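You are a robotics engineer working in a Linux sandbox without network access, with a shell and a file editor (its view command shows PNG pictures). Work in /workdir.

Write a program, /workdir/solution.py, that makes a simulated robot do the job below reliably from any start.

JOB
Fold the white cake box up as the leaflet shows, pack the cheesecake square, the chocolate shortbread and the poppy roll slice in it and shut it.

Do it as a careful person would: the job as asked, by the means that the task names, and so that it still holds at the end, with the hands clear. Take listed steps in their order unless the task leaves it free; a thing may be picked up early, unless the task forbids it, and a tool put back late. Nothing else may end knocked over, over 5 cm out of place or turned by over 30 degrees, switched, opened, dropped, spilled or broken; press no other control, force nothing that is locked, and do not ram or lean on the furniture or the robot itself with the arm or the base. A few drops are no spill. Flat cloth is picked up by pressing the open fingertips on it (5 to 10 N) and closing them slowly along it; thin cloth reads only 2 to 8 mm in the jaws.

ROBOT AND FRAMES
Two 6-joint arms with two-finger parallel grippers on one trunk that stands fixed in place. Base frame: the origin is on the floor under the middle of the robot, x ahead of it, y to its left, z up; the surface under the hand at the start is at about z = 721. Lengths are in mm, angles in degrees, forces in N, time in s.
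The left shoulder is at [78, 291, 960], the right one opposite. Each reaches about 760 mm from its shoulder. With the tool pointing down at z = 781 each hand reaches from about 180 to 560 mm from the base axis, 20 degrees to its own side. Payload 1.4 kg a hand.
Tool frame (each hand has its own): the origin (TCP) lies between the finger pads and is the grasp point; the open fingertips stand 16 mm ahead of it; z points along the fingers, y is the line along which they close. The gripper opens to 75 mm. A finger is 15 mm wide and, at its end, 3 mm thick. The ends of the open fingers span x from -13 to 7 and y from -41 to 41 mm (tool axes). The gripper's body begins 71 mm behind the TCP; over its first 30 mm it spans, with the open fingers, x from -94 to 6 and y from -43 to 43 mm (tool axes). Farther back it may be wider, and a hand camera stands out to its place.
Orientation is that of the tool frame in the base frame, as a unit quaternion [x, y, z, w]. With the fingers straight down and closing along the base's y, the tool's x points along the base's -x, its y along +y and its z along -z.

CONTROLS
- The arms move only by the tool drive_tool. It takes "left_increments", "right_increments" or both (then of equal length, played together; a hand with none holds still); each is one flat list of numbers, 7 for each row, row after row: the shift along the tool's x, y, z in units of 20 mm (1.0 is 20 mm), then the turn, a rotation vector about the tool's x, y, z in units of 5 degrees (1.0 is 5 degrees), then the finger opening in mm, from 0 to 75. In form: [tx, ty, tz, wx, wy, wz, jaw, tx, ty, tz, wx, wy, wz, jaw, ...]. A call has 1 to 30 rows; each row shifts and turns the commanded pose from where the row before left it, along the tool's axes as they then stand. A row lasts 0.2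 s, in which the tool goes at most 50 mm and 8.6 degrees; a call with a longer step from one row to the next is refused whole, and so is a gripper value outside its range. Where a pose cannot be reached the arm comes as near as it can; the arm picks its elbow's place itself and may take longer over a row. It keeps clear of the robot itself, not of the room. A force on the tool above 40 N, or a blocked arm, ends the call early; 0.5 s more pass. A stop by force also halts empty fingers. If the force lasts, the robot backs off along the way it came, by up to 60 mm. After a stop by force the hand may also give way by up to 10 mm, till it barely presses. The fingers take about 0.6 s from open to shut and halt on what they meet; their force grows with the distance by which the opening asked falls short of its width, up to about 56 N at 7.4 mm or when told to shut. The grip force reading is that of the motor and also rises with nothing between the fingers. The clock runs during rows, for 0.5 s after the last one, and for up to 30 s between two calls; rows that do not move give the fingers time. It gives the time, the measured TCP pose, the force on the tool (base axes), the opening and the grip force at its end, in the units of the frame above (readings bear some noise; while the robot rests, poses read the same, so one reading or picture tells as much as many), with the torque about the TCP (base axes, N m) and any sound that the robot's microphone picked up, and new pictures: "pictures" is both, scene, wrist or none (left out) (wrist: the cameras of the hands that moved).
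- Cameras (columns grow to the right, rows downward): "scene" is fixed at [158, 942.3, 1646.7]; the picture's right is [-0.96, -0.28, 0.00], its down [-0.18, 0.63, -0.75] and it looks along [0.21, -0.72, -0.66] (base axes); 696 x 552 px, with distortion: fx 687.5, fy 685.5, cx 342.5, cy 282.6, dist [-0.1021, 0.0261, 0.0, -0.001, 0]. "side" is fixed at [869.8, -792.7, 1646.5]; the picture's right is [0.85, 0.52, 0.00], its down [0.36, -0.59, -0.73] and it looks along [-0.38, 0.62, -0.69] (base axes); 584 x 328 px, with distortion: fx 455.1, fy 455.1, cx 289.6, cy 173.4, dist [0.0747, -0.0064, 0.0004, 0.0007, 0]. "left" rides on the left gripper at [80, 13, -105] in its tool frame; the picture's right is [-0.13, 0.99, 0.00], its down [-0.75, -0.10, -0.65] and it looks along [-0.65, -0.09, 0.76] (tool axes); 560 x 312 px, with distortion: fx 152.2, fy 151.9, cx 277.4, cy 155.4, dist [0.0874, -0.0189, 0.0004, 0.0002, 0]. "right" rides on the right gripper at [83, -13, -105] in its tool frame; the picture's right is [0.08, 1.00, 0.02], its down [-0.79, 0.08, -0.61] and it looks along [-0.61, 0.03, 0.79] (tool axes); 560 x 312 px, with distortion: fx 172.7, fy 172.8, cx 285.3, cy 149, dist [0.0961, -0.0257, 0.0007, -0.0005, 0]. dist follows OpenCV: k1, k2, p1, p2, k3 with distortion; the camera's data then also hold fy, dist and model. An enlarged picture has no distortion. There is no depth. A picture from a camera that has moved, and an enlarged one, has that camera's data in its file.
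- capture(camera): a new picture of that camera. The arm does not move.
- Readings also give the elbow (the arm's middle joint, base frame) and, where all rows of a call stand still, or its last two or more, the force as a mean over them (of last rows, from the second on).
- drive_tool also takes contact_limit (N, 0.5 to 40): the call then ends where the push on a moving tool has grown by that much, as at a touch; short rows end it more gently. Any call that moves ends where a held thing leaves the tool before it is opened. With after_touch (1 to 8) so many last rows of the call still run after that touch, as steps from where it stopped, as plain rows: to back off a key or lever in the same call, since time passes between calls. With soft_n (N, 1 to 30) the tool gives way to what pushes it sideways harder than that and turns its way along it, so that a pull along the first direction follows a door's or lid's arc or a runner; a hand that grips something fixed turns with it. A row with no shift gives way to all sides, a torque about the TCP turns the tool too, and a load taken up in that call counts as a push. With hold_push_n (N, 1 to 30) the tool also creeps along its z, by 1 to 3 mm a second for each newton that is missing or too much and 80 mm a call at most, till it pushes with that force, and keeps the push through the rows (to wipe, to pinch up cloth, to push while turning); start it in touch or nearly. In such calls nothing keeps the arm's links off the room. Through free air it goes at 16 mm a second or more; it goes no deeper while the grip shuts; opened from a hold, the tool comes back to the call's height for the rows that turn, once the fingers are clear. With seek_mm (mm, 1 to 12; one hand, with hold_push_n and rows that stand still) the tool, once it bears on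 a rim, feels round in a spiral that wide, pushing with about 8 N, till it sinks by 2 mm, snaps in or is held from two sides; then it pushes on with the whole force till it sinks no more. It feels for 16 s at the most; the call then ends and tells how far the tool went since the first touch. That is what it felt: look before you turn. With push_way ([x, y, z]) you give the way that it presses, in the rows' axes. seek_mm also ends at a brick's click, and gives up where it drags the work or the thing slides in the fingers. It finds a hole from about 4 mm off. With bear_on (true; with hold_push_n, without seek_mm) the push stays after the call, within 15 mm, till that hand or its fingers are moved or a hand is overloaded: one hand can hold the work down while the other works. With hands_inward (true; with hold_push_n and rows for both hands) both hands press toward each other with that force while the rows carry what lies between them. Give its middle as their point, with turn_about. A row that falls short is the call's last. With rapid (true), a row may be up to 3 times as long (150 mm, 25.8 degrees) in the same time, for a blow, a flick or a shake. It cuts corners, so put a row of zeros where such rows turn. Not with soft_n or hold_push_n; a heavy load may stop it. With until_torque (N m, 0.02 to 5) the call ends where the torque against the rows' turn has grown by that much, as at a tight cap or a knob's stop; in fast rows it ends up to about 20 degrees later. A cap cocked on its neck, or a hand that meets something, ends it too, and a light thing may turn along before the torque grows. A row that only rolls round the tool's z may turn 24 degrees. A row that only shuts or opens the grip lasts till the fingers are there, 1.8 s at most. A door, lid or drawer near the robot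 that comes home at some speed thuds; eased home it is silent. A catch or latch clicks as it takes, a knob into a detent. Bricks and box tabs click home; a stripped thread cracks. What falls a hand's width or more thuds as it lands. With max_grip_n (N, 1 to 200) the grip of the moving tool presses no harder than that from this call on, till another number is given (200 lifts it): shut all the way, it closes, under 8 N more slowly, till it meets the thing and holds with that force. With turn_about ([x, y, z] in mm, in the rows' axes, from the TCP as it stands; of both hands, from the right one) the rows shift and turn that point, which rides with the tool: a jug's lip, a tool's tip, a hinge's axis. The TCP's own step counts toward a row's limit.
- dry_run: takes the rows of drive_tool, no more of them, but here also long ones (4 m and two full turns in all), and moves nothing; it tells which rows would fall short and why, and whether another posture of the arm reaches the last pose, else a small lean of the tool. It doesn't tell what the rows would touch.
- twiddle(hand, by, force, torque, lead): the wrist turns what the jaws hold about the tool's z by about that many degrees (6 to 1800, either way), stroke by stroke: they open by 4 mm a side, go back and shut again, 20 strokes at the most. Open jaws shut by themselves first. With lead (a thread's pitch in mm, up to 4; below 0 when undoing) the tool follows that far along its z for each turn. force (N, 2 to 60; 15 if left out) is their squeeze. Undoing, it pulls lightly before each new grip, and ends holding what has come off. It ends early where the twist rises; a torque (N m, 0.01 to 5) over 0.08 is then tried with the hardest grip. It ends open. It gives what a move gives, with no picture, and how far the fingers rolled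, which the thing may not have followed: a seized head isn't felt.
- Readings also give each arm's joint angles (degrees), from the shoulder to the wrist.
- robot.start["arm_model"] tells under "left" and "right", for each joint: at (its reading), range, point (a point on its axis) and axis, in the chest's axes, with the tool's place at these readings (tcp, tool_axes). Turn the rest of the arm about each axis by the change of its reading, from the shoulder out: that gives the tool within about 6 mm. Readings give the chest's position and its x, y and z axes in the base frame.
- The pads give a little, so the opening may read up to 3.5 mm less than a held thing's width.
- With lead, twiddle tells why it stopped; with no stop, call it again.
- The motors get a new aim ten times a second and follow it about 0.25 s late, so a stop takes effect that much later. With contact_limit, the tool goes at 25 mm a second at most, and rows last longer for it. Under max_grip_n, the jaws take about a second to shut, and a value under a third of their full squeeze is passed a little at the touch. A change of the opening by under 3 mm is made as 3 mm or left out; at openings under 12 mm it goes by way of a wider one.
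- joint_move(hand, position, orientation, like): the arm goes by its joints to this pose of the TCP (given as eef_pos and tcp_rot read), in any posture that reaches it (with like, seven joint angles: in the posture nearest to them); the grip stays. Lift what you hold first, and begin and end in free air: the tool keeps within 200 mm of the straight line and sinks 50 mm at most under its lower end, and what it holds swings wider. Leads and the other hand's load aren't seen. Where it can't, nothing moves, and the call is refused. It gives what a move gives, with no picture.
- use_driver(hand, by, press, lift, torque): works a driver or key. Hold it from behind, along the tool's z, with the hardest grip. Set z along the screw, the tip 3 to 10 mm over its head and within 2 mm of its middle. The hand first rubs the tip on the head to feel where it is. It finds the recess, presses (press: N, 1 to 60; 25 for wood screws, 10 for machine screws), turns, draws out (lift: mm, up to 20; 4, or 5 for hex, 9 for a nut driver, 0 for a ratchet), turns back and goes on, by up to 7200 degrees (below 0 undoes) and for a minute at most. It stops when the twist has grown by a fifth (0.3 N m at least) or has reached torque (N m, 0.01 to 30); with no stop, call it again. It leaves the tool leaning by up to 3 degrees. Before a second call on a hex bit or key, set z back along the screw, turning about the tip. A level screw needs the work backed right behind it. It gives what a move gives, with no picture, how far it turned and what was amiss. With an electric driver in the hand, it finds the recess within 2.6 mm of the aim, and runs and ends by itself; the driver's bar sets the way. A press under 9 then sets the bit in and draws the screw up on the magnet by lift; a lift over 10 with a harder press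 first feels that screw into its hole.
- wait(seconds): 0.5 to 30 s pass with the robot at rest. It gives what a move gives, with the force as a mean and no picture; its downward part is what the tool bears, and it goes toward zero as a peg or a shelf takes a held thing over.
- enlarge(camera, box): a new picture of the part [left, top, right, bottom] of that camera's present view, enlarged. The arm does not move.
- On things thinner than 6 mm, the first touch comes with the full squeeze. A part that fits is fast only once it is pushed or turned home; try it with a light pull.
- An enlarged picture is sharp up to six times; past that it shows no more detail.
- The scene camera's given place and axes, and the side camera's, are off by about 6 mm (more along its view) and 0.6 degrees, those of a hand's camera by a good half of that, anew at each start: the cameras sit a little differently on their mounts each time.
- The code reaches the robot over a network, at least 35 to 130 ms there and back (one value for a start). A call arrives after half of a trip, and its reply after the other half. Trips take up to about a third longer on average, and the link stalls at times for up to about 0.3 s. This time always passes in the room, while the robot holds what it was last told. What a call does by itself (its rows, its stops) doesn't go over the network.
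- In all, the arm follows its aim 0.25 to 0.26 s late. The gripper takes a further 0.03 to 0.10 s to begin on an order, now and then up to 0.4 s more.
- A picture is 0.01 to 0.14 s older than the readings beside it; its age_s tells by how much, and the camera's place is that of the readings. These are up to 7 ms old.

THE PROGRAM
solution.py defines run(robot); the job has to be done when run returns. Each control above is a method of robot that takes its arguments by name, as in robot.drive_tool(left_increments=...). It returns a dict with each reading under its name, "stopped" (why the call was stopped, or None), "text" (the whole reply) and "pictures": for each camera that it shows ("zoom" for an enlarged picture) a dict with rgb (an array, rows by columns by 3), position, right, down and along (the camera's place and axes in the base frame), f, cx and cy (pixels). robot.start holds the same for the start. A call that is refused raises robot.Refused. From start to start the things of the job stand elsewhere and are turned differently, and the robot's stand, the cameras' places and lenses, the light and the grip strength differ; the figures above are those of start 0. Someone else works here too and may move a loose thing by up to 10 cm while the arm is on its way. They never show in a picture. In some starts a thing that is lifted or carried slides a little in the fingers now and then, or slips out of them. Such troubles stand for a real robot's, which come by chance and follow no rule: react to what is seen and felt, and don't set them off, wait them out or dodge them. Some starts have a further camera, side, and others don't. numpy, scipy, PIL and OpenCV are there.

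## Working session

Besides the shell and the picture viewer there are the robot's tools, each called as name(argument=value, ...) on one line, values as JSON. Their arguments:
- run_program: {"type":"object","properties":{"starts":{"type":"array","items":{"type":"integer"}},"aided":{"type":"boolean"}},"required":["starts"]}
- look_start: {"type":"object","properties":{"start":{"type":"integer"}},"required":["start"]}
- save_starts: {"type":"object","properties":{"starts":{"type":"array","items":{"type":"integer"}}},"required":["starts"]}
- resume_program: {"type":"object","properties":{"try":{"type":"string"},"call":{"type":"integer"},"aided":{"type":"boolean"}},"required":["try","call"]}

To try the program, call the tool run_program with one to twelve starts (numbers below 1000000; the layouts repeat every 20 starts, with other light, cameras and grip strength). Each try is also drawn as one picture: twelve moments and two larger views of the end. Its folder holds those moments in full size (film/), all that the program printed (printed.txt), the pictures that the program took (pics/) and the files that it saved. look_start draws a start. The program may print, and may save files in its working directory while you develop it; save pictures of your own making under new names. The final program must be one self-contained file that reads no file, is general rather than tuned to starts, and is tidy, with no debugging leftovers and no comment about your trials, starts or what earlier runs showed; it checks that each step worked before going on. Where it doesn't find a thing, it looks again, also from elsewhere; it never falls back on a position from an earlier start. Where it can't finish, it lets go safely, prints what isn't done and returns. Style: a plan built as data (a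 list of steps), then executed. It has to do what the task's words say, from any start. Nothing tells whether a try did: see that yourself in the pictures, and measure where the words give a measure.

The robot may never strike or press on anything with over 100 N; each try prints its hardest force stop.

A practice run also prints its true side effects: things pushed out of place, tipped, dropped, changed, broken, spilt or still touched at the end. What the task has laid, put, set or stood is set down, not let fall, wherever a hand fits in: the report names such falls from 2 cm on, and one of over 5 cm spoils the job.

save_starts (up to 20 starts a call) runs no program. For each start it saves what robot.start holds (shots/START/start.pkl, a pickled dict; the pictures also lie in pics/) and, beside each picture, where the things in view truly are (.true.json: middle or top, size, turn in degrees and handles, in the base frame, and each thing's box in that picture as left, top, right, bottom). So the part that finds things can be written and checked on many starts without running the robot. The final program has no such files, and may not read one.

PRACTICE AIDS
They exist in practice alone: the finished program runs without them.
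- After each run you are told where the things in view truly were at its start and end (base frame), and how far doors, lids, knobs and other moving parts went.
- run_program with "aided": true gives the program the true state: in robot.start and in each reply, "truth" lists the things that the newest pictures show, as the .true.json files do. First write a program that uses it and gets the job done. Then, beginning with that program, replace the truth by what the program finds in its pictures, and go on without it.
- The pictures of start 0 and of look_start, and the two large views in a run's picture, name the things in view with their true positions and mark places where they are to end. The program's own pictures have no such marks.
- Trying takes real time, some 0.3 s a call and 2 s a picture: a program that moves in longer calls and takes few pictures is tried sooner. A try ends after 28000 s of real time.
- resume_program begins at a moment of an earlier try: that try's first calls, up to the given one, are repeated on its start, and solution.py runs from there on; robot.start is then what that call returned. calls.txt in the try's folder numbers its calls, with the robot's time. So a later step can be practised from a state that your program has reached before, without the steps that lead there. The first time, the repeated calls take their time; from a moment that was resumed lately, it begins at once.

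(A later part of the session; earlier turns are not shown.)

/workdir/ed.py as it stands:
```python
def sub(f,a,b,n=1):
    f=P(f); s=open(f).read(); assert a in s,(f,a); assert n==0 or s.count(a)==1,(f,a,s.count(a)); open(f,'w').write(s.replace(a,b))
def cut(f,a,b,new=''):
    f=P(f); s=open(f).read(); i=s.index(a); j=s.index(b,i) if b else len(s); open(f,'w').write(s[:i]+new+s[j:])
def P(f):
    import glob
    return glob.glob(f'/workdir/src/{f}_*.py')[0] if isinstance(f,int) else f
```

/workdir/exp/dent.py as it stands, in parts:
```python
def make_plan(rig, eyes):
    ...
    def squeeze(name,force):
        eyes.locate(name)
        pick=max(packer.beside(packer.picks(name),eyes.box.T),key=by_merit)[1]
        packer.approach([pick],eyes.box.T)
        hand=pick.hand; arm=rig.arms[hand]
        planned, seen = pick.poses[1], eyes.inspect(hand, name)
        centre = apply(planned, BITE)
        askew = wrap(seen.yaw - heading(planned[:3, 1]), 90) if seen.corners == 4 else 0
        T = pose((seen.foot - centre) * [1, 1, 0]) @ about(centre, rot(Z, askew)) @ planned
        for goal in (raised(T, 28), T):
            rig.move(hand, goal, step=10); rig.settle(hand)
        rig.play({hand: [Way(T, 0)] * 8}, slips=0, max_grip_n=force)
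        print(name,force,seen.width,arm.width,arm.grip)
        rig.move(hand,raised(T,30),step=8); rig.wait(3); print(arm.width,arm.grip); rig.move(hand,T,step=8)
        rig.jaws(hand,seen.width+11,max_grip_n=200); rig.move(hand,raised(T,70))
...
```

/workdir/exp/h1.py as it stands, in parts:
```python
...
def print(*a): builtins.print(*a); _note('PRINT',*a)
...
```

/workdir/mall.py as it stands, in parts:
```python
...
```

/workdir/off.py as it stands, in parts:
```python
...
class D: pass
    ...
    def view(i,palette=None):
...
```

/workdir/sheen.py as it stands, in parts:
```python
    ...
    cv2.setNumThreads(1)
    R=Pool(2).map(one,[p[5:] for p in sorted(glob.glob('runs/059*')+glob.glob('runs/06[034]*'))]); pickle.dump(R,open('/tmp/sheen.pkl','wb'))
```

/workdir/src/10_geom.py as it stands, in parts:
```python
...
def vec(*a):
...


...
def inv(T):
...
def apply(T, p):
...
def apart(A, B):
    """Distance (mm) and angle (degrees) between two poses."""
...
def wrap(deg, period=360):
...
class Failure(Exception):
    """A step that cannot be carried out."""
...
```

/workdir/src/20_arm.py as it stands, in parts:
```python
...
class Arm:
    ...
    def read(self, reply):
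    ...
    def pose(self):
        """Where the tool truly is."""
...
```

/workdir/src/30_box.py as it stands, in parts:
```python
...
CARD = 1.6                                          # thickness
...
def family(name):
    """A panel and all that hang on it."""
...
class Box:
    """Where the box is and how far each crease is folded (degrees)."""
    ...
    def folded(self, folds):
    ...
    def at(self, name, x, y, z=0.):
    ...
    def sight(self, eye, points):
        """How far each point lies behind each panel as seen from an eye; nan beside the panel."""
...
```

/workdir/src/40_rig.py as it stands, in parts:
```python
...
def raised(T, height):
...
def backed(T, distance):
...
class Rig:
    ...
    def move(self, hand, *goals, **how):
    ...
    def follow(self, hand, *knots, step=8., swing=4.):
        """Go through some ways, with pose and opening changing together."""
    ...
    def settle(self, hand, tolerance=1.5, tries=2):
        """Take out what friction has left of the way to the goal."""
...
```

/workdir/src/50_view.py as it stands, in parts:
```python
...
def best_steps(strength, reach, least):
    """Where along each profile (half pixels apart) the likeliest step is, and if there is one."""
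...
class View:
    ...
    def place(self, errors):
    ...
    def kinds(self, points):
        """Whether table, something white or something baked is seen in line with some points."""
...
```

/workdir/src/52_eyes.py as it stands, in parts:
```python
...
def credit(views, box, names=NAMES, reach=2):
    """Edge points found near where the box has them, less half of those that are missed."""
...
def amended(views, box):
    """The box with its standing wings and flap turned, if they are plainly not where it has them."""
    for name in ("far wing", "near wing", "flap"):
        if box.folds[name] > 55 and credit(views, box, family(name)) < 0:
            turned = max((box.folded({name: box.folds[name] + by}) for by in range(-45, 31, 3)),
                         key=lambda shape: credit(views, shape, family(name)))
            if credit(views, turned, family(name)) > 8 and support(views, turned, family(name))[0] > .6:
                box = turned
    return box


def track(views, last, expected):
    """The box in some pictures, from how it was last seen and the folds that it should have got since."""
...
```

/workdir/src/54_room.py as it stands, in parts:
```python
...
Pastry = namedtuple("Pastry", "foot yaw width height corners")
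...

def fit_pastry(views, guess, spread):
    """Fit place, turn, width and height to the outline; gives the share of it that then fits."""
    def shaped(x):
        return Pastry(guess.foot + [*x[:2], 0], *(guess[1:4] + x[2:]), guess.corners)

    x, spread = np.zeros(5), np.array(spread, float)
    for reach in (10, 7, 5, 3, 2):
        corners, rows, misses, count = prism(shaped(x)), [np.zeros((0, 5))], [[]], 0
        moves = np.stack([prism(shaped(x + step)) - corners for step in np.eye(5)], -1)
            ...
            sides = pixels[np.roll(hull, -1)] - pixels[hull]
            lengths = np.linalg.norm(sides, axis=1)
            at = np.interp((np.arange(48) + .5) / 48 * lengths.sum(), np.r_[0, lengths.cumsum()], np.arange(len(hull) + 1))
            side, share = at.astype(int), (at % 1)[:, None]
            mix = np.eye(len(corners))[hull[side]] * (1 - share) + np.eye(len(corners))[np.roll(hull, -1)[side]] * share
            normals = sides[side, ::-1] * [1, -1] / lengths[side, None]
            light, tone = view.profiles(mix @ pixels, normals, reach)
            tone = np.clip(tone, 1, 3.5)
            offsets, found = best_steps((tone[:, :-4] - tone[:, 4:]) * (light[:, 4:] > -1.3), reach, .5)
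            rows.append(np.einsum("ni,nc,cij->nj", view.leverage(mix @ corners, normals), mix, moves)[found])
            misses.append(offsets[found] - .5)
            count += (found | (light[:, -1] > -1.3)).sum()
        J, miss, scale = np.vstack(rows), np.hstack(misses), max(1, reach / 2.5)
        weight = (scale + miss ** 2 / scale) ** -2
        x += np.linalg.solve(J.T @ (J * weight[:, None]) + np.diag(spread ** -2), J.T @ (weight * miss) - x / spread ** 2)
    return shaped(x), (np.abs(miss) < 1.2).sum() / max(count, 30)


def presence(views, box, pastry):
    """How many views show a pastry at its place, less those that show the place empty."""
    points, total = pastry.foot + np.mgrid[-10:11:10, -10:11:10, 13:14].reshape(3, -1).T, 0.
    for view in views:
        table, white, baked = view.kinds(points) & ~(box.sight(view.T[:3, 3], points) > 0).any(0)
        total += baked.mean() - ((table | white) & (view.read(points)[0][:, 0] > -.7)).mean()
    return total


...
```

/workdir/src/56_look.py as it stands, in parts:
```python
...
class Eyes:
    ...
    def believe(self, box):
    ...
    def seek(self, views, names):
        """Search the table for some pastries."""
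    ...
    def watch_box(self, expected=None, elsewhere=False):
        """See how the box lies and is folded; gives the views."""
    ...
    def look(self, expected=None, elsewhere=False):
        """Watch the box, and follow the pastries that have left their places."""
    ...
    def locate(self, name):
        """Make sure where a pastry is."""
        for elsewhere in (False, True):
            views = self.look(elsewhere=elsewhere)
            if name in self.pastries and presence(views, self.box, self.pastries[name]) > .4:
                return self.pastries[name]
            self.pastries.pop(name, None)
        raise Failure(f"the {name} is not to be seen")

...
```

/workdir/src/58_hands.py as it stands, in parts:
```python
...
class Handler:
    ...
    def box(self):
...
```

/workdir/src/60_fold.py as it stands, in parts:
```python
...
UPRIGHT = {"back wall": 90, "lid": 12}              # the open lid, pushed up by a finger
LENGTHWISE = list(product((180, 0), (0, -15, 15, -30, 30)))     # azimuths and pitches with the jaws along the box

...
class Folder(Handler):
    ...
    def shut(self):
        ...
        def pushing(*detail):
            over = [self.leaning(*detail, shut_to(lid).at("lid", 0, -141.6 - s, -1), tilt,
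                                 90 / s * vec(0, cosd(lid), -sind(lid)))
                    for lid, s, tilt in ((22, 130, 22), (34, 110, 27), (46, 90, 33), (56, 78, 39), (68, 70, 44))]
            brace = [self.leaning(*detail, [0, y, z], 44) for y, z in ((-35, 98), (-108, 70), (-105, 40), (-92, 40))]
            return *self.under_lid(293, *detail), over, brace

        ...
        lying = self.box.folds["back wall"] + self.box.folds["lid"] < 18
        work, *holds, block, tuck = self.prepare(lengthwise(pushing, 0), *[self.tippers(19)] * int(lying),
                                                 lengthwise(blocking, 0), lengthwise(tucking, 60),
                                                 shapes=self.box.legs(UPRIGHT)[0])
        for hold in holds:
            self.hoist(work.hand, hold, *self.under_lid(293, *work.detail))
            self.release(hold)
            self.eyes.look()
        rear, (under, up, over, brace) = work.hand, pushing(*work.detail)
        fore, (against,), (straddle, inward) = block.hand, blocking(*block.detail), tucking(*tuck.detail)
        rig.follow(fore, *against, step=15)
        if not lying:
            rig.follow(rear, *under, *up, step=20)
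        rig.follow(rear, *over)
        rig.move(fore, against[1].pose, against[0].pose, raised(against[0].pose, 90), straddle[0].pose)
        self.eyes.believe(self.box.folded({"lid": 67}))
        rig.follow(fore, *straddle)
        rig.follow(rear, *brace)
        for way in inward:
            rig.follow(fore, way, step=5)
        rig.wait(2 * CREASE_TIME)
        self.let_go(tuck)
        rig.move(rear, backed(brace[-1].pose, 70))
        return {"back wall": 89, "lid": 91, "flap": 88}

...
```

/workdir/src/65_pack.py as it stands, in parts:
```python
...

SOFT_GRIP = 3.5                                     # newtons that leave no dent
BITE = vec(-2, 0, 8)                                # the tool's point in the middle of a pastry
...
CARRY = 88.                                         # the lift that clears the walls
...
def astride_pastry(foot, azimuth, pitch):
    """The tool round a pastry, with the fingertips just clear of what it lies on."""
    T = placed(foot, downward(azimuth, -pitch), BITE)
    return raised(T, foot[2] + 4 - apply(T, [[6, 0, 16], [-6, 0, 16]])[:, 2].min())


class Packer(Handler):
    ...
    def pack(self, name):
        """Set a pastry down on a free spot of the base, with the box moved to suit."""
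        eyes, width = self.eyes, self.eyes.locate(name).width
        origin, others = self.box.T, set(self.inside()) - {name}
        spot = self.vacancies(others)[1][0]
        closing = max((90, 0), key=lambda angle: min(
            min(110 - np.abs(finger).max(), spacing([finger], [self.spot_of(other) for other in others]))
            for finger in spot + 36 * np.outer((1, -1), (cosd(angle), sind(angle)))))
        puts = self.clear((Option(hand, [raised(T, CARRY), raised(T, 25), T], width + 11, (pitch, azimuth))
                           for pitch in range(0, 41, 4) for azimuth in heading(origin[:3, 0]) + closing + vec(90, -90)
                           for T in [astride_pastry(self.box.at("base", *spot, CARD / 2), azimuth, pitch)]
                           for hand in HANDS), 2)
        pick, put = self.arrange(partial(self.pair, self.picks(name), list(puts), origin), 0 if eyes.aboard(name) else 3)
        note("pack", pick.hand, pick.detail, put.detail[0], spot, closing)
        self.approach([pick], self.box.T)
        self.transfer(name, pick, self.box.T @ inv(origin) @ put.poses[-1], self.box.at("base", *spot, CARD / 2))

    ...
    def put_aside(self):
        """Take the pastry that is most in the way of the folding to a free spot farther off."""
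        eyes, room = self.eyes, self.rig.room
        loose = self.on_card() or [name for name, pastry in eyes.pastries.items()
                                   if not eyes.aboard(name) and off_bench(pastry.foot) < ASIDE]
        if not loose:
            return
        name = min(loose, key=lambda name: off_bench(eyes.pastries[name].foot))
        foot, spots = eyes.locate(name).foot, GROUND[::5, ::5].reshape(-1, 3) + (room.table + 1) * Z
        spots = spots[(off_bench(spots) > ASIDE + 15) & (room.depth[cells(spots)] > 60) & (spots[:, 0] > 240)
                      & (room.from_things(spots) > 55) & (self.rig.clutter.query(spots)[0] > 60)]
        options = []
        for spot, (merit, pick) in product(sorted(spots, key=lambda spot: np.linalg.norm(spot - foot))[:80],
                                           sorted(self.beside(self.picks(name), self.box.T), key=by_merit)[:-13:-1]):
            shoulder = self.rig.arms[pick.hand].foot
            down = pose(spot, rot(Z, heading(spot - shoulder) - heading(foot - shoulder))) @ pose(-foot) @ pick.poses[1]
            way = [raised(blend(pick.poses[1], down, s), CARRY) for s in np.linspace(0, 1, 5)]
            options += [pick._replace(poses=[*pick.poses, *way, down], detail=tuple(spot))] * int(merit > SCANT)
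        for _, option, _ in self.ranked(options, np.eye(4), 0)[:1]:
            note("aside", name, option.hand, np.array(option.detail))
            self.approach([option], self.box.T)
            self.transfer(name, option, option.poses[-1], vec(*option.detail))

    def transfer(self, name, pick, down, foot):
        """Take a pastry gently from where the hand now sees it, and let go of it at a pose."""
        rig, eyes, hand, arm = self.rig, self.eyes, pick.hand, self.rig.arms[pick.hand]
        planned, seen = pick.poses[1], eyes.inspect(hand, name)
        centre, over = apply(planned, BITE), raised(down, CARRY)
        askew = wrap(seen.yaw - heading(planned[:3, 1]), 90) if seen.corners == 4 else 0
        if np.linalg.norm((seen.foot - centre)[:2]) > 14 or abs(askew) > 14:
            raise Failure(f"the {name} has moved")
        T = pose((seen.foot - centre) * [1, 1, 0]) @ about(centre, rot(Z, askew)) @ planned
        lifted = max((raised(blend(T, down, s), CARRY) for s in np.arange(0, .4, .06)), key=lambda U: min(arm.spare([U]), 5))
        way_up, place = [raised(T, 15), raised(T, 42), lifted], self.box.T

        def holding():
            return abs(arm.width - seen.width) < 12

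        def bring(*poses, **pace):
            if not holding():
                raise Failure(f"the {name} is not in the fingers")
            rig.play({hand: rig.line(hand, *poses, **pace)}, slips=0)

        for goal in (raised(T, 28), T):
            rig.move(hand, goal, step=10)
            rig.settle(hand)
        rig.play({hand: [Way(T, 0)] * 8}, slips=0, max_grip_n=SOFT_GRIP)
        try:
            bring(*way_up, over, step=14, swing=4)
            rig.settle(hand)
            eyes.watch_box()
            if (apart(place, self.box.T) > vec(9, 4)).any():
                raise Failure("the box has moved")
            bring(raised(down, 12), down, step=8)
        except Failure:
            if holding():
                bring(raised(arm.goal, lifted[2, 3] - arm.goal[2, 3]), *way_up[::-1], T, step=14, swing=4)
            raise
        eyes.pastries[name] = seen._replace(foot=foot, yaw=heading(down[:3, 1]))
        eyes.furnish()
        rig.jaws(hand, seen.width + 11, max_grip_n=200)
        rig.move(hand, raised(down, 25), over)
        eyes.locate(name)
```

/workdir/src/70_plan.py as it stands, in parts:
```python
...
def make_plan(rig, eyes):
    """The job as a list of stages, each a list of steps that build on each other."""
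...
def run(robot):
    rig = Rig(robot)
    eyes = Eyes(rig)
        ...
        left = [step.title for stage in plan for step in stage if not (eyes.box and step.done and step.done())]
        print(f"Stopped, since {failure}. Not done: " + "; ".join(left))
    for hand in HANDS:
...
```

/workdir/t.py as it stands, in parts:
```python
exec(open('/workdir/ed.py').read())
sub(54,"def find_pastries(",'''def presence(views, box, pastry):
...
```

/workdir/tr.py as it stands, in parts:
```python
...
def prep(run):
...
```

```bash
cd /workdir && cp -r src old/src_064 && python3 - <<'EOF'
exec(open('/workdir/ed.py').read())
sub(54,'''    """How many views show a pastry at its place, less those that show the place empty."""''','''    """How many views show a pastry at its place, less those that show the place empty.

    A sheen takes most of the colour out of a glaze, but leaves it darker and warmer than card."""''')
sub(54,'''        table, white, baked = view.kinds(points) & ~(box.sight(view.T[:3, 3], points) > 0).any(0)
        total += baked.mean() - ((table | white) & (view.read(points)[0][:, 0] > -.7)).mean()
''','''        samples, seen = view.read(points)
        light, tone = samples[seen & ~(box.sight(view.T[:3, 3], points) > 0).any(0)].T
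        baked = tone > np.where(light < -.6, 1.42, 2)
        total += (baked.sum() - (~baked & (light > -.7)).sum()) / len(points)
''')
cut(56,'''        for elsewhere in (False, True):
            views = self.look(elsewhere=elsewhere)''','''        raise Failure(f"the {name} is not to be seen")''','''        def shown(views):
            return name in self.pastries and presence(views, self.box, self.pastries[name]) > .4

        for elsewhere in (False, True):
            views = self.look(elsewhere=elsewhere)
            if not shown(views):
                self.seek(views, [name])
            if shown(views):
                return self.pastries[name]
        self.pastries.pop(name, None)
''')
sub(65,'SOFT_GRIP = 3.5 ','SOFT_GRIP = 4.5 ')
sub(65,'foot[2] + 4 - apply','foot[2] + 3 - apply')
sub(65,'abs(arm.width - seen.width) < 12','abs(arm.width - seen.width) < 15')
sub(65,'''        centre, over = apply(planned, BITE), raised(down, CARRY)
''','''        centre = apply(planned, BITE)
''')
sub(65,'''        way_up, place = [raised(T, 15), raised(T, 42), lifted], self.box.T
''','''        way_up, before = [raised(T, 15), raised(T, 42), lifted], place()
''')
sub(65,'''            bring(*way_up, over, step=14, swing=4)
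            rig.settle(hand)
            eyes.watch_box()
            if (apart(place, self.box.T) > vec(9, 4)).any():
                raise Failure("the box has moved")
            bring(raised(down, 12), down, step=8)
''','''            bring(*way_up, raised(down, CARRY), step=18, swing=4)
            eyes.watch_box()
            if (apart(before, place()) > vec(20, 6)).any():
                raise Failure("the box has moved")
            down, foot = place() @ inv(before) @ down, apply(place() @ inv(before), foot)
            bring(raised(down, CARRY), step=8)
            rig.settle(hand, 2.5)
            bring(raised(down, 12), down, step=8)
''')
sub(65,'''        rig.move(hand, raised(down, 25), over)
''','''        rig.move(hand, raised(down, 25), raised(down, CARRY))
''')
sub(65,'''    def transfer(self, name, pick, down, foot):
        """Take a pastry gently from where the hand now sees it, and let go of it at a pose."""''','''    def transfer(self, name, pick, down, foot, place):
        """Take a pastry gently from where the hand now sees it, and let go of it at a pose.

        That pose moves with what the pastry is set on, whose own pose place() gives."""''')
sub(65,'''put.poses[-1], self.box.at("base", *spot, CARD / 2))''','''put.poses[-1], self.box.at("base", *spot, CARD / 2),
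                      lambda: self.box.T)''')
sub(65,'''vec(*option.detail))''','''vec(*option.detail), lambda: np.eye(4))''')
sub(60,'''(-105, 40), (-92, 40))]''','''(-105, 40), (-92, 40), (-140, 92))]''')
sub(60,'''(under, up, over, brace) = work.hand''','''(under, up, over, (*brace, away)) = work.hand''')
sub(60,'''rig.move(rear, backed(brace[-1].pose, 70))''','''rig.move(rear, away.pose)''')
sub(52,'''    """The box with its standing wings and flap turned, if they are plainly not where it has them."""
    for name in ("far wing", "near wing", "flap"):''','''    """The box with its bent lid, wings and flap turned, if they are plainly not where it has them."""
    for name in family("lid"):''')
EOF
cat > t4.py <<'EOF'
from tr import *
def one(run):
    d=prep(run); o=run[-3:]+': '
    for ids,T,f,ex,n in d.looks[-4:]:
        V,t=d.get(ids)
        if t.folds['lid']<60: continue
        for last,e in ((Box(T,f),ex or {}),(Box(T,{**f,'lid':67}),{"back wall": 25, "lid": 25, "flap": 70})):
            b=track(V,last,e); o+='#%d bw%+d lid%+d fl%+d cr%d/%d; '%(n,*[b.folds[k]-t.folds[k] for k in ('back wall','lid','flap')],credit(V,b,family('lid')),credit(V,b.folded({k:t.folds[k] for k in family('back wall')}),family('lid')))
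    return o
if __name__=='__main__':
    from multiprocessing import Pool
    cv2.setNumThreads(1)
    for s in Pool(2).imap(one,[p[5:] for p in sorted(glob.glob('runs/06[034]*'))]): print(s)
EOF
python3 t4.py
```

```text
t80: #727 bw-1 lid+0 fl-2 cr57/14; #727 bw-2 lid-8 fl-10 cr57/-27; 
t82: 
t88: #735 bw+0 lid+0 fl-20 cr167/151; #735 bw+2 lid-2 fl-16 cr128/142; 
t89: #845 bw+0 lid+8 fl+2 cr68/33; #845 bw+0 lid-18 fl-4 cr19/26; 
t90: #682 bw+0 lid+0 fl+6 cr176/14; #682 bw-56 lid-73 fl-14 cr-42/-8; 
t93: #771 bw+0 lid+6 fl+0 cr46/38; #771 bw+1 lid-23 fl-2 cr2/54; 
101: #720 bw+0 lid-1 fl+0 cr114/89; #720 bw+1 lid-24 fl-5 cr18/71; 
103: #803 bw+1 lid-2 fl-14 cr162/21; #803 bw+1 lid-2 fl-10 cr131/24; 
104: 
106: #712 bw+0 lid-1 fl+1 cr125/85; #712 bw+13 lid+0 fl-25 cr-13/63; 
107: #694 bw+0 lid-2 fl+0 cr95/53; #694 bw+0 lid-4 fl+0 cr63/32; 
115: #713 bw-2 lid+0 fl+4 cr51/-34; #713 bw+23 lid+0 fl-34 cr5/-15; 
117: #750 bw+0 lid-2 fl+2 cr97/32; #750 bw+0 lid-3 fl-9 cr100/32; 
118: #745 bw+0 lid-1 fl-13 cr93/68; #745 bw+0 lid+7 fl-18 cr52/69; 
119: #765 bw+0 lid+0 fl+0 cr127/107; #765 bw+0 lid-24 fl-3 cr16/102; 
122: #725 bw+0 lid-1 fl-12 cr54/33; #725 bw+0 lid-1 fl-12 cr48/35; 
124: #784 bw+0 lid-2 fl+0 cr84/59; #784 bw+12 lid+0 fl-28 cr8/30; 
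125: #816 bw+0 lid-1 fl+7 cr67/-24; #816 bw+0 lid-22 fl-5 cr-23/-16; 
131: #829 bw+0 lid-19 fl-8 cr20/38; #829 bw+0 lid-19 fl-8 cr18/42; #834 bw+1 lid+3 fl-1 cr57/63; #834 bw+0 lid+6 fl+0 cr60/70; #852 bw+0 lid-1 fl+0 cr75/31; #852 bw+0 lid-20 fl-2 cr-5/44; 
132: #688 bw+0 lid+0 fl+0 cr98/100; #688 bw+19 lid-1 fl-19 cr-25/11; 
134: #815 bw+1 lid-1 fl+0 cr124/71; #815 bw+1 lid-2 fl-5 cr125/66; 
136: 
```

```bash
cd /workdir && python3 - <<'EOF'
exec(open('/workdir/ed.py').read())
sub(60,'''            rig.follow(fore, way, step=5)
''','''            rig.follow(fore, way, step=5)
        self.eyes.believe(self.box.folded(SHUT))
''')
sub(60,'''        return {"back wall": 89, "lid": 91, "flap": 88}''','''        return SHUT''')
sub(60,'''LENGTHWISE = ''','''SHUT = {"back wall": 89, "lid": 91, "flap": 88}
LENGTHWISE = ''')
EOF
cat > t5.py <<'EOF'
from tr import *
import re
def old(views, box, pastry):
    points, total = pastry.foot + np.mgrid[-10:11:10, -10:11:10, 13:14].reshape(3, -1).T, 0.
    for view in views:
        table, white, baked = view.kinds(points) & ~(box.sight(view.T[:3, 3], points) > 0).any(0)
        total += baked.mean() - ((table | white) & (view.read(points)[0][:, 0] > -.7)).mean()
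    return total
def one(run):
    d=prep(run); log=open(f'runs/{run}/log.txt').read(); A=[]; B=[]
    ev=[(int(m[1]),k,np.array(eval('['+p+']'),float)) for m in re.finditer(r'look#(\d+)(.*)',log) for k,p in re.findall(r'(chee|choc|popp)\[([-\d,]+)\]',m[2])]
    if not ev: return A,B
    c=pickle.loads(zlib.decompress(d.cks[max(k for k in d.cks if k<ev[0][0])])); P={k[:4]:Pastry(*p) for k,p in c['pastries'].items()}
    for ids,T,f,ex,n in d.looks:
        if n<ev[0][0] or f['back wall']>20 or ex: continue
        V,t=d.get(ids); b=track(V,Box(T,f),{})
        for k,(m,p) in {k:(m,p) for m,k,p in ev if m<=n}.items():
            if k not in P: continue
            if m==n: q=P[k]._replace(foot=t.at('base',*p[:2],.8)); A.append((old(V,b,q),presence(V,b,q)))
            B.append((old(V,b,P[k]),presence(V,b,P[k])))
    return A,B
if __name__=='__main__':
    from multiprocessing import Pool
    cv2.setNumThreads(1); np.set_printoptions(precision=2)
    R=Pool(2).map(one,[p[5:] for p in sorted(glob.glob('runs/06[034]*'))])
    for i,t in enumerate(('just set down','vacated place')):
        A=np.array([a for r in R for a in r[i]]); print(t,len(A)); print(np.percentile(A,[0,2,10,50,90,98,100],axis=0).T)
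EOF
python3 t5.py; ./mk 'calls=1500' && python3 mall.py 4 9 14 16
```

```text
just set down 81
[[-0.89  0.4   1.44  2.67  3.    3.    3.  ]
 [ 0.    1.13  1.78  2.78  3.    3.    3.  ]]
vacated place 551
[[-4.   -3.   -2.89 -2.   -1.   -0.67  0.  ]
 [-3.22 -3.   -3.   -2.   -1.   -0.11  0.11]]
4: aside poppy roll slice right [ 500. -480. 727.] turFF:6.2>12.0 priNW:3.0>12.0 pl42,36 pr24,24 pr24,24 calls 390 sim 828 cpu 15
9: priFS:4.6>11.8 priNS:3.0>12.0 turFF:3.0>12.0 turNF:3.0>10.2 turNB:3.0>8.8 raiBW:3.0>11.3 pacCS:3.0>11.2 pr44,36 pacCS:3.0>11.3 pr36,0 pl44,40 calls 419 sim 885 cpu 43
14: priNS:3.0>12.0 turNB:3.0>12.0 raiBW:3.0>9.8 priFW:4.7>11.1 priNW:3.0>11.8 priNW:6.9>10.6 priFO:6.7>12.0 pr12,12 pr8,8 pl28,28 calls 414 sim 880 cpu 21
16: priNS:3.0>11.6 pl20,20 pl24,12 pl32,32 calls 361 sim 785 cpu 12
```

```bash
cd /workdir
./mk 'calls=1500' 064_start136 585 && echo ok
```

```text
ok
```

resume_program(try="064_start136", call=585, aided=true)

```text
start 136: the program ran to its end; ended at 1134 s after 108 calls; force stops 0; side effects: none; picture: runs/066_start136/film.png
truly, at the start (base frame, mm): white cake box middle [301.0, -9.0, 721.0], turned 166.0 degrees; cheesecake square middle [494.0, 203.0, 732.0], turned -166.0 degrees; white cake box inside top [301.0, -10.0, 722.0], turned 166.0 degrees; chocolate shortbread middle [518.0, 101.0, 731.0], turned -164.0 degrees; poppy roll slice middle [534.0, -28.0, 732.0], turned -141.0 degrees; white cake box back wall middle [273.0, -122.0, 721.0], turned to -0.0 degrees (shut 90.0, open 0.0); white cake box left back ear middle [381.0, -148.0, 721.0], turned to 0.0 degrees (shut 90.0, open 0.0); white cake box inner wall middle [343.0, 157.0, 721.0], turned to -0.0 degrees (shut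 90.0, open 0.0); white cake box left side middle [410.0, -37.0, 721.0], turned to -0.0 degrees (shut 90.0, open 0.0); white cake box wall top middle [336.0, 130.0, 721.0], turned to -0.0 degrees (shut 90.0, open 0.0); white cake box lid middle [245.0, -230.0, 721.0], turned to 0.0 degrees (shut 90.0, open 0.0); white cake box front wall middle [329.0, 103.0, 721.0], turned to -0.0 degrees (shut 90.0, open 0.0); white cake box left lid wing middle [344.0, -259.0, 721.0], turned to 0.0 degrees (shut 90.0, open 0.0); white cake box right back ear middle [165.0, -93.0, 721.0], turned to 0.0 degrees (shut 90.0, open 0.0); white cake box right front ear middle [221.0, 131.0, 721.0], turned to -0.0 degrees (shut 90.0, open 0.0); white cake box right side middle [192.0, 18.0, 721.0], turned to 0.0 degrees (shut 90.0, open 0.0)
truly, at the end (base frame, mm): white cake box middle [369.0, 155.0, 721.0], turned -172.0 degrees; cheesecake square middle [410.0, 125.0, 733.0], turned -172.0 degrees; white cake box inside top [369.0, 154.0, 722.0], turned -172.0 degrees; chocolate shortbread middle [341.0, 117.0, 731.0], turned -173.0 degrees; poppy roll slice middle [364.0, 183.0, 732.0], turned 139.0 degrees; white cake box wall top middle [357.0, 242.0, 773.0], turned to 88.0 degrees (shut 90.0, open 0.0); white cake box right front ear middle [301.0, 234.0, 746.0], turned to 89.6 degrees (shut 90.0, open 0.0); white cake box lid flap middle [358.0, 235.0, 756.0], turned to 88.9 degrees (shut 90.0, open 0.0); white cake box front wall middle [357.0, 244.0, 747.0], turned to 89.5 degrees (shut 90.0, open 0.0); white cake box inner wall middle [358.0, 239.0, 747.0], turned to 91.2 degrees (shut 90.0, open 0.0); white cake box left front ear middle [413.0, 249.0, 746.0], turned to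 89.6 degrees (shut 90.0, open 0.0); white cake box right lid wing middle [290.0, 143.0, 755.0], turned to 97.8 degrees (shut 90.0, open 0.0); white cake box lid middle [369.0, 149.0, 775.0], turned to 90.6 degrees (shut 90.0, open 0.0); white cake box right side middle [284.0, 143.0, 747.0], turned to 90.6 degrees (shut 90.0, open 0.0); fork middle [270.0, -555.0, 766.0], turned 4.0 degrees; white cake box left lid wing middle [448.0, 164.0, 755.0], turned to 96.5 degrees (shut 90.0, open 0.0)
truly, parts that move: white cake box back wall turns from 90 (shut) to 0 (open) degrees: -0 at the start, -7.5 to 90.5 on the way, 87.6 at the end; white cake box left back ear turns from 90 (shut) to 0 (open) degrees: 0 at the start, -21.4 to 159.4 on the way, 89.5 at the end; white cake box inner wall turns from 90 (shut) to 0 (open) degrees: -0 at the start, -0 to 108 on the way, 91.2 at the end; white cake box left side turns from 90 (shut) to 0 (open) degrees: -0 at the start, -0 to 150 on the way, 90.8 at the end; white cake box wall top turns from 90 (shut) to 0 (open) degrees: -0 at the start, -0 to 101.2 on the way, 88 at the end; white cake box lid turns from 90 (shut) to 0 (open) degrees: 0 at the start, -1.7 to 90.6 on the way, 90.6 at the end; white cake box front wall turns from 90 (shut) to 0 (open) degrees: -0 at the start, -0 to 90.3 on the way, 89.5 at the end; white cake box left lid wing turns from 90 (shut) to 0 (open) degrees: 0 at the start, 0 to 165.4 on the way, 96.5 at the end
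The box is folded, packed and shut.
```

```bash
cd /workdir && ./lg 066 | cut -c1-420; grep -E "cho\[|pop\[" runs/066*/log.txt | cut -c1-70
```

```text
066_start136
#585 pack chocolate shortbread #588 box[369,149,721]y7t0 sF=91 sN=91 feF=90 feN=90 beF=93 beN=92 fw=90 wt=88 iw=91 lid=5 wF=97 wN=98 fl=68 chee[36,-34,12] | merit 14.5 pack L (24 180) 24 (-35 -35) 90 #592 |[-2.7 2.7 0.1] inspect 44.4 [-2.5 2.1 0. ] -0.1 51 #611 choc[-33,-33,10] | gone [chocolate shortbread] #623 |[ 1. 2.2 -0.1]
#623 pack poppy roll slice gone [chocolate shortbread] #626 |[ 1.2 2.6 -0.1] merit 14.4 pack L (32 180) 32 (0 31) 0 gone [chocolate shortbread] #630 |[-2.1 1.5 0.1] inspect 72.9 [-3.4 2.4 0. ] -0 53.1 #649 popp[-0,30,11] |[-0.8 3. -0. ] #652 |[-0.7 3. -0. ]
#652 shut lid merit 10 [(R (180 -30)) (L (front wall -15 0 1)) (L (180 0)) (L (180 15))] #657 |[ 0.9 3.4 -0.3] #668 box[370,156,721]y7t0 wt=89 iw=92 bw=83 lid=19 chee[37,-36,12] choc[-33,-34,10] popp[-1,28,11] |[-0.4 2.1 -0.2]fl-45 #674 wt=88 iw=91 choc[-32,-34,10] |[ 2.2 2.6 -0.4]fl-45 #691 box[369,155,721]y8t0 beF=90 beN=90 bw=88 lid=91 wF=96 fl=89 chee[36,-35,12] choc[-33,-34,10] |[-1.5 4.1 0. ] PRINT The box is f
END 693 box[369,155,721]y8t0 sF=91 sN=91 feF=90 feN=90 beF=90 beN=90 fw=90 wt=88 iw=91 bw=88 lid=91 wF=96 wN=98 fl=89 chee[36,-35,12] choc[-33,-34,10] popp[-1,28,11] t1134
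    #599 l[144 -65 5] e[1 2 -0] w49.2 g3 cho[3 -3 -4]t0  
    #600 l[-34 -31 94] e[-0 4 -1] w45.9 g5 cho[1 -1 -9]t1  
    #604 l[-34 -32 94] e[-1 3 -0] w45.9 g5 cho[1 -1 -8]t1  
    #605 l[-33 -33 94] e[1 2 -0] w45.9 g5 cho[1 -1 -8]t1  
    #606 l[-34 -32 9] e[-0 3 3] w46.2 g6 cho[2 -2 -7]t0 chee[36,-34,11
    #637 l[144 -195 7] e[0 -1 1] w51.8 g2 pop[3 -4 -4]t0  
    #638 l[1 30 93] e[1 2 -2] w48.5 g3 pop[-2 -5 -9]t1  
    #642 l[-1 30 93] e[-1 2 -2] w48.5 g3 pop[-1 -4 -8]t1  
    #643 l[2 29 94] e[2 1 -1] w48.5 g3 pop[-2 -5 -9]t1  
    #644 l[0 30 10] e[0 1 3] w48.5 g4 pop[-1 -5 -7]t0 chee[36,-34,11] 
```

```bash
cd /workdir && cat > t6.py <<'EOF'
from tr import *
import re,off
src=open('src/54_room.py').read(); src=src[src.index('def fit_pastry'):src.index('def presence')]
a='''            offsets, found = best_steps((tone[:, :-4] - tone[:, 4:]) * (light[:, 4:] > -1.3), reach, .5)
'''
b='''            fall, rise = tone[:, :-4] - tone[:, 4:], light[:, 4:] - light[:, :-4]
            offsets, found = best_steps((fall + np.clip(rise, 0, 2 * np.abs(fall))) * (light[:, 4:] > -1.3), reach, .5)
'''
c='''            fall, rise = tone[:, :-4] - tone[:, 4:], light[:, 4:] - light[:, :-4]
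            offsets, found = best_steps(fall * (1 + np.clip(4 * rise, 0, 2)) * (light[:, 4:] > -1.3), reach, .5)
'''
assert a in src
FS=[]
for x in (a,c):
    g=dict(off.__dict__); exec(src.replace(a,x),g); FS.append(g['fit_pastry'])
def one(run):
    d=prep(run); log=open(f'runs/{run}/log.txt').read(); out=[]; used={i for l in d.looks for i in l[0]}
    steps=[(int(m[1]),m[2]) for m in re.finditer(r'(?m)^#(\d+) pack the (.*) cpu',log)]
    for j,(ids,T,f,ex,n) in enumerate(d.looks):
        i=ids[-1]+1
        if i in used or i>=len(d.raw) or not steps or n<steps[0][0]: continue
        k,name=max(s for s in steps if s[0]<=n); P=pickle.loads(zlib.decompress(d.cks[k]))['pastries']
        if name not in P: continue
        known=Pastry(*P[name]); view=d.get([i])[0][0]; r=[]
        guesses = [known._replace(foot=known.foot + [x, y, 0], yaw=known.yaw + yaw) for x, y, yaw in product((0, -20, 20), (0, -20, 20), (0, -25, 25) if known.corners == 4 else (0,))]
        for F in FS:
            r.append(max((F([view], guess, (10, 10, 12 if known.corners == 4 else .01, 2, 1.5)) for guess in guesses),key=lambda f: f[1] - np.linalg.norm(f[0].foot - known.foot) / 300))
        out.append((name[:3],run[-3:],r[0][1]*100,r[1][1]*100,np.linalg.norm(r[0][0].foot-r[1][0].foot),abs(wrap(r[0][0].yaw-r[1][0].yaw,90)),r[1][0].width-r[0][0].width))
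    return out
if __name__=='__main__':
    from multiprocessing import Pool
    cv2.setNumThreads(1)
    R=sum(Pool(2).map(one,[p[5:] for p in sorted(glob.glob('runs/059*')+glob.glob('runs/06[034]*'))]),[])
    for k in ('che','cho','pop'):
        A=np.array([r[2:] for r in R if r[0]==k]); print(k,len(A)); print(np.percentile(A,[0,10,50,90,100],axis=0).T)
    print([(r[0],r[1],np.round(r[2:])) for r in R if r[2]<65 or r[4]>2.5])
EOF
time python3 t6.py
```

```text
che 32
[[  0.   65.4  97.9 100.  100. ]
 [  0.   65.1  97.9 100.  100. ]
 [  0.    0.    0.1   0.3   0.4]
 [  0.    0.    0.1   0.2   1. ]
 [ -0.5  -0.2  -0.1   0.1   0.1]]
cho 37
[[  0.   18.6  87.5  97.8 100. ]
 [  0.   32.   89.6 100.  100. ]
 [  0.    0.    0.1  13.1  22.9]
 [  0.    0.    0.    1.1  18.3]
 [ -0.5  -0.2  -0.    0.2   1.3]]
pop 31
[[ 41.7  80.   95.8 100.  100. ]
 [ 37.5  72.9  93.8 100.  100. ]
 [  0.    0.    0.1   0.4   1.4]
 [  0.    0.    0.    0.    0. ]
 [ -1.3  -0.4  -0.    0.1   0.3]]
[('pop', 't69', array([42., 38.,  0.,  0., -0.])), ('cho', 't71', array([29., 38., 23., 18.,  1.])), ('cho', 't71', array([33., 39., 19., 14.,  1.])), ('cho', 't71', array([27., 43., 15., 14., -1.])), ('cho', 't74', array([0., 0., 0., 0., 0.])), ('cho', 't85', array([ 0., 21., 14.,  0., -0.])), ('cho', 't85', array([ 6., 23.,  3.,  1., -0.])), ('cho', 't85', array([ 0., 21., 12.,  1.,  0.])), ('cho', 't89', array([57., 60.,  0.,  0., -0.])), ('che', 't90', array([55., 55.,  0.,  0.,  0.])), ('cho', '103', array([50., 51.,  0.,  0., -0.])), ('che', '115', array([0., 0., 0., 0., 0.])), ('che', '118', array([55., 55.,  0.,  0., -0.])), ('che', '136', array([65., 65.,  0.,  1., -0.])), ('cho', '136', array([58., 75.,  0.,  0., -0.]))]
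real	0m48.623s
user	1m27.652s
sys	0m3.412s
```

```bash
cd /workdir && python3 - <<'EOF'
exec(open('/workdir/ed.py').read())
sub(54,'''            offsets, found = best_steps((tone[:, :-4] - tone[:, 4:]) * (light[:, 4:] > -1.3), reach, .5)
''','''            fall, rise = tone[:, :-4] - tone[:, 4:], light[:, 4:] - light[:, :-4]
            offsets, found = best_steps(fall * (1 + np.clip(4 * rise, 0, 1)) * (light[:, 4:] > -1.3), reach, .5)
''')
sub(10,'''import re
''','''"""Fold a cake box from its flat blank, pack three pastries in it and shut it.

make_plan() lists the steps in the leaflet's order and run() carries them out. Where things lie and
how far each crease is folded is taken from the cameras after every step; a step that has not
worked is done again. Lengths are in millimetres, angles in degrees and forces in newtons.
"""
import re
''')
sub(70,'"; ".join(left))','"; ".join(dict.fromkeys(left)))')
EOF
cp -r src old/src_067; ./mk 'calls=1500' && python3 mall.py 0
```

```text
0: pl48,36 pl24,12 pr16,16 calls 356 sim 755 cpu 10
```

run_program(starts=[140,142,144,145,148,149,150,153,154,157], aided=true)

```text
start 140: the program ran to its end; ended at 1318 s after 845 calls; force stops 1, the hardest at 40 N; side effects: none; picture: runs/067_start140/film.png
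truly, at the start (base frame, mm): white cake box middle [351.0, 98.0, 722.0], turned 177.0 degrees; cheesecake square middle [565.0, 124.0, 735.0], turned -146.0 degrees; white cake box inside top [351.0, 97.0, 723.0], turned 177.0 degrees; chocolate shortbread middle [541.0, -19.0, 734.0], turned 62.0 degrees; poppy roll slice middle [508.0, -118.0, 733.0], turned -67.0 degrees; fork middle [133.0, -510.0, 768.0], turned -11.0 degrees; white cake box right side middle [239.0, 104.0, 722.0], turned to 0.0 degrees (shut 90.0, open 0.0); white cake box front wall middle [357.0, 214.0, 722.0], turned to -0.0 degrees (shut 90.0, open 0.0); white cake box right front ear middle [245.0, 220.0, 722.0], turned to -0.0 degrees (shut 90.0, open 0.0); white cake box wall top middle [358.0, 242.0, 722.0], turned to -0.0 degrees (shut 90.0, open 0.0); white cake box inner wall middle [360.0, 270.0, 722.0], turned to -0.0 degrees (shut 90.0, open 0.0); white cake box back wall middle [345.0, -17.0, 722.0], turned to -0.0 degrees (shut 90.0, open 0.0); white cake box right back ear middle [234.0, -11.0, 722.0], turned to 0.0 degrees (shut 90.0, open 0.0); white cake box left side middle [463.0, 92.0, 722.0], turned to 0.0 degrees (shut 90.0, open 0.0); white cake box left front ear middle [469.0, 209.0, 722.0], turned to -0.0 degrees (shut 90.0, open 0.0); white cake box lid flap middle [334.0, -237.0, 722.0], turned to 0.0 degrees (shut 90.0, open 0.0)
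truly, at the end (base frame, mm): white cake box middle [370.0, 131.0, 722.0], turned 179.0 degrees; cheesecake square middle [409.0, 95.0, 735.0], turned -92.0 degrees; white cake box inside top [370.0, 130.0, 723.0], turned 179.0 degrees; chocolate shortbread middle [338.0, 97.0, 734.0], turned 89.0 degrees; white cake box right front ear middle [316.0, 220.0, 748.0], turned to 89.6 degrees (shut 90.0, open 0.0); white cake box wall top middle [372.0, 219.0, 774.0], turned to 88.4 degrees (shut 90.0, open 0.0); white cake box front wall middle [373.0, 221.0, 748.0], turned to 89.5 degrees (shut 90.0, open 0.0); white cake box lid flap middle [372.0, 213.0, 753.0], turned to 87.8 degrees (shut 90.0, open 0.0); white cake box inner wall middle [372.0, 216.0, 749.0], turned to 90.8 degrees (shut 90.0, open 0.0); fork middle [133.0, -510.0, 768.0], turned -11.0 degrees; white cake box right lid wing middle [291.0, 132.0, 754.0], turned to 98.5 degrees (shut 90.0, open 0.0); white cake box right side middle [284.0, 134.0, 748.0], turned to 90.1 degrees (shut 90.0, open 0.0); white cake box left front ear middle [429.0, 217.0, 748.0], turned to 89.6 degrees (shut 90.0, open 0.0); white cake box lid middle [370.0, 126.0, 775.0], turned to 92.0 degrees (shut 90.0, open 0.0); white cake box left lid wing middle [450.0, 128.0, 754.0], turned to 97.1 degrees (shut 90.0, open 0.0); white cake box left side middle [456.0, 129.0, 748.0], turned to 90.9 degrees (shut 90.0, open 0.0)
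truly, parts that move: white cake box right side turns from 90 (shut) to 0 (open) degrees: 0 at the start, 0 to 149.9 on the way, 90.1 at the end; white cake box front wall turns from 90 (shut) to 0 (open) degrees: -0 at the start, -0 to 90.5 on the way, 89.5 at the end; white cake box right front ear turns from 90 (shut) to 0 (open) degrees: -0 at the start, -20.8 to 159.6 on the way, 89.6 at the end; white cake box wall top turns from 90 (shut) to 0 (open) degrees: -0 at the start, -0 to 102.4 on the way, 88.4 at the end; white cake box inner wall turns from 90 (shut) to 0 (open) degrees: -0 at the start, -0 to 106.9 on the way, 90.8 at the end; white cake box back wall turns from 90 (shut) to 0 (open) degrees: -0 at the start, -6.7 to 90.5 on the way, 87.7 at the end; white cake box right back ear turns from 90 (shut) to 0 (open) degrees: 0 at the start, -21.3 to 158.7 on the way, 89.5 at the end; white cake box left side turns from 90 (shut) to 0 (open) degrees: 0 at the start, 0 to 151.3 on the way, 90.9 at the end
Trouble on trying to stand the far wing up: stopped in row 8 (right hand): the force on the tool passed its limit at 40 N (the readings are from after the stop); the commanded pose is now the measured one
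The box is folded, packed and shut.

start 142: the program ran to its end; ended at 1162 s after 745 calls; force stops 0; side effects: none; picture: runs/067_start142/film.png
truly, at the start (base frame, mm): white cake box middle [308.0, 171.0, 714.0], turned -174.0 degrees; cheesecake square middle [480.0, 250.0, 727.0], turned 11.0 degrees; white cake box inside top [308.0, 169.0, 715.0], turned -174.0 degrees; chocolate shortbread middle [465.0, 411.0, 722.0], turned 90.0 degrees; poppy roll slice middle [507.0, 70.0, 725.0], turned -1.0 degrees; white cake box back wall middle [319.0, 55.0, 714.0], turned to -0.0 degrees (shut 90.0, open 0.0); white cake box right back ear middle [208.0, 45.0, 714.0], turned to 0.0 degrees (shut 90.0, open 0.0); white cake box lid middle [330.0, -56.0, 714.0], turned to 0.0 degrees (shut 90.0, open 0.0); white cake box right lid wing middle [228.0, -70.0, 714.0], turned to 0.0 degrees (shut 90.0, open 0.0); white cake box right side middle [196.0, 160.0, 714.0], turned to 0.0 degrees (shut 90.0, open 0.0); white cake box left back ear middle [430.0, 67.0, 714.0], turned to 0.0 degrees (shut 90.0, open 0.0); white cake box wall top middle [294.0, 314.0, 714.0], turned to -0.0 degrees (shut 90.0, open 0.0); white cake box front wall middle [297.0, 286.0, 714.0], turned to -0.0 degrees (shut 90.0, open 0.0); white cake box inner wall middle [291.0, 342.0, 714.0], turned to -0.0 degrees (shut 90.0, open 0.0); white cake box left lid wing middle [434.0, -50.0, 714.0], turned to 0.0 degrees (shut 90.0, open 0.0); white cake box right front ear middle [185.0, 275.0, 714.0], turned to -0.0 degrees (shut 90.0, open 0.0)
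truly, at the end (base frame, mm): white cake box middle [354.0, 191.0, 714.0], turned -174.0 degrees; cheesecake square middle [395.0, 160.0, 727.0], turned 6.0 degrees; white cake box inside top [354.0, 190.0, 715.0], turned -174.0 degrees; chocolate shortbread middle [326.0, 152.0, 724.0], turned 96.0 degrees; poppy roll slice middle [350.0, 221.0, 725.0], turned -32.0 degrees; white cake box wall top middle [345.0, 279.0, 766.0], turned to 89.0 degrees (shut 90.0, open 0.0); white cake box right front ear middle [288.0, 272.0, 739.0], turned to 89.6 degrees (shut 90.0, open 0.0); fork middle [351.0, -408.0, 759.0], turned 13.0 degrees; white cake box lid flap middle [345.0, 272.0, 745.0], turned to 88.0 degrees (shut 90.0, open 0.0); white cake box front wall middle [344.0, 281.0, 740.0], turned to 89.5 degrees (shut 90.0, open 0.0); white cake box inner wall middle [345.0, 276.0, 740.0], turned to 90.2 degrees (shut 90.0, open 0.0); white cake box left front ear middle [401.0, 284.0, 739.0], turned to 89.6 degrees (shut 90.0, open 0.0); white cake box right lid wing middle [274.0, 181.0, 746.0], turned to 95.3 degrees (shut 90.0, open 0.0); white cake box lid middle [354.0, 186.0, 766.0], turned to 91.7 degrees (shut 90.0, open 0.0); white cake box right side middle [268.0, 182.0, 740.0], turned to 89.8 degrees (shut 90.0, open 0.0); white cake box left lid wing middle [434.0, 198.0, 746.0], turned to 96.6 degrees (shut 90.0, open 0.0)
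truly, parts that move: white cake box back wall turns from 90 (shut) to 0 (open) degrees: -0 at the start, -16.3 to 90.5 on the way, 87.7 at the end; white cake box right back ear turns from 90 (shut) to 0 (open) degrees: 0 at the start, -21.4 to 160.1 on the way, 89.5 at the end; white cake box lid turns from 90 (shut) to 0 (open) degrees: 0 at the start, -2.9 to 91.7 on the way, 91.7 at the end; white cake box right lid wing turns from 90 (shut) to 0 (open) degrees: 0 at the start, 0 to 162.7 on the way, 95.3 at the end; white cake box right side turns from 90 (shut) to 0 (open) degrees: 0 at the start, 0 to 150 on the way, 89.8 at the end; white cake box left back ear turns from 90 (shut) to 0 (open) degrees: 0 at the start, -25.4 to 158 on the way, 89.5 at the end; white cake box wall top turns from 90 (shut) to 0 (open) degrees: -0 at the start, -0 to 101.5 on the way, 89 at the end; white cake box front wall turns from 90 (shut) to 0 (open) degrees: -0 at the start, -0 to 90.4 on the way, 89.5 at the end
The box is folded, packed and shut.

start 144: the program ran to its end; ended at 1170 s after 777 calls; force stops 0; side effects: none; picture: runs/067_start144/film.png
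truly, at the start (base frame, mm): white cake box middle [399.0, -67.0, 725.0], turned -179.0 degrees; cheesecake square middle [650.0, 23.0, 735.0], turned 171.0 degrees; white cake box inside top [399.0, -68.0, 726.0], turned -179.0 degrees; chocolate shortbread middle [607.0, -240.0, 736.0], turned 90.0 degrees; poppy roll slice middle [529.0, -297.0, 737.0], turned 88.0 degrees; white cake box right front ear middle [286.0, 48.0, 725.0], turned to -0.0 degrees (shut 90.0, open 0.0); white cake box right side middle [287.0, -68.0, 725.0], turned to 0.0 degrees (shut 90.0, open 0.0); white cake box front wall middle [398.0, 49.0, 725.0], turned to -0.0 degrees (shut 90.0, open 0.0); white cake box wall top middle [397.0, 77.0, 725.0], turned to 0.0 degrees (shut 90.0, open 0.0); white cake box inner wall middle [397.0, 105.0, 725.0], turned to 0.0 degrees (shut 90.0, open 0.0); white cake box right lid wing middle [299.0, -300.0, 725.0], turned to 0.0 degrees (shut 90.0, open 0.0); white cake box right back ear middle [289.0, -183.0, 725.0], turned to 0.0 degrees (shut 90.0, open 0.0); white cake box lid middle [402.0, -295.0, 725.0], turned to 0.0 degrees (shut 90.0, open 0.0); white cake box back wall middle [401.0, -183.0, 725.0], turned to 0.0 degrees (shut 90.0, open 0.0); white cake box left front ear middle [509.0, 51.0, 725.0], turned to -0.0 degrees (shut 90.0, open 0.0); white cake box lid flap middle [404.0, -403.0, 725.0], turned to -0.0 degrees (shut 90.0, open 0.0)
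truly, at the end (base frame, mm): white cake box middle [376.0, 143.0, 725.0], turned -180.0 degrees; cheesecake square middle [420.0, 106.0, 737.0], turned -179.0 degrees; white cake box inside top [376.0, 142.0, 726.0], turned -180.0 degrees; chocolate shortbread middle [347.0, 107.0, 736.0], turned 92.0 degrees; poppy roll slice middle [373.0, 175.0, 737.0], turned 141.0 degrees; white cake box wall top middle [376.0, 231.0, 777.0], turned to 87.1 degrees (shut 90.0, open 0.0); white cake box right front ear middle [320.0, 231.0, 751.0], turned to 89.6 degrees (shut 90.0, open 0.0); white cake box lid flap middle [376.0, 224.0, 761.0], turned to 89.1 degrees (shut 90.0, open 0.0); white cake box front wall middle [376.0, 233.0, 751.0], turned to 89.5 degrees (shut 90.0, open 0.0); white cake box inner wall middle [376.0, 228.0, 752.0], turned to 92.1 degrees (shut 90.0, open 0.0); white cake box right lid wing middle [296.0, 142.0, 760.0], turned to 95.9 degrees (shut 90.0, open 0.0); white cake box right side middle [291.0, 143.0, 751.0], turned to 90.5 degrees (shut 90.0, open 0.0); white cake box left front ear middle [433.0, 231.0, 751.0], turned to 89.6 degrees (shut 90.0, open 0.0); white cake box lid middle [376.0, 138.0, 780.0], turned to 90.4 degrees (shut 90.0, open 0.0); white cake box left lid wing middle [456.0, 142.0, 760.0], turned to 97.7 degrees (shut 90.0, open 0.0); white cake box left side middle [462.0, 143.0, 751.0], turned to 90.8 degrees (shut 90.0, open 0.0)
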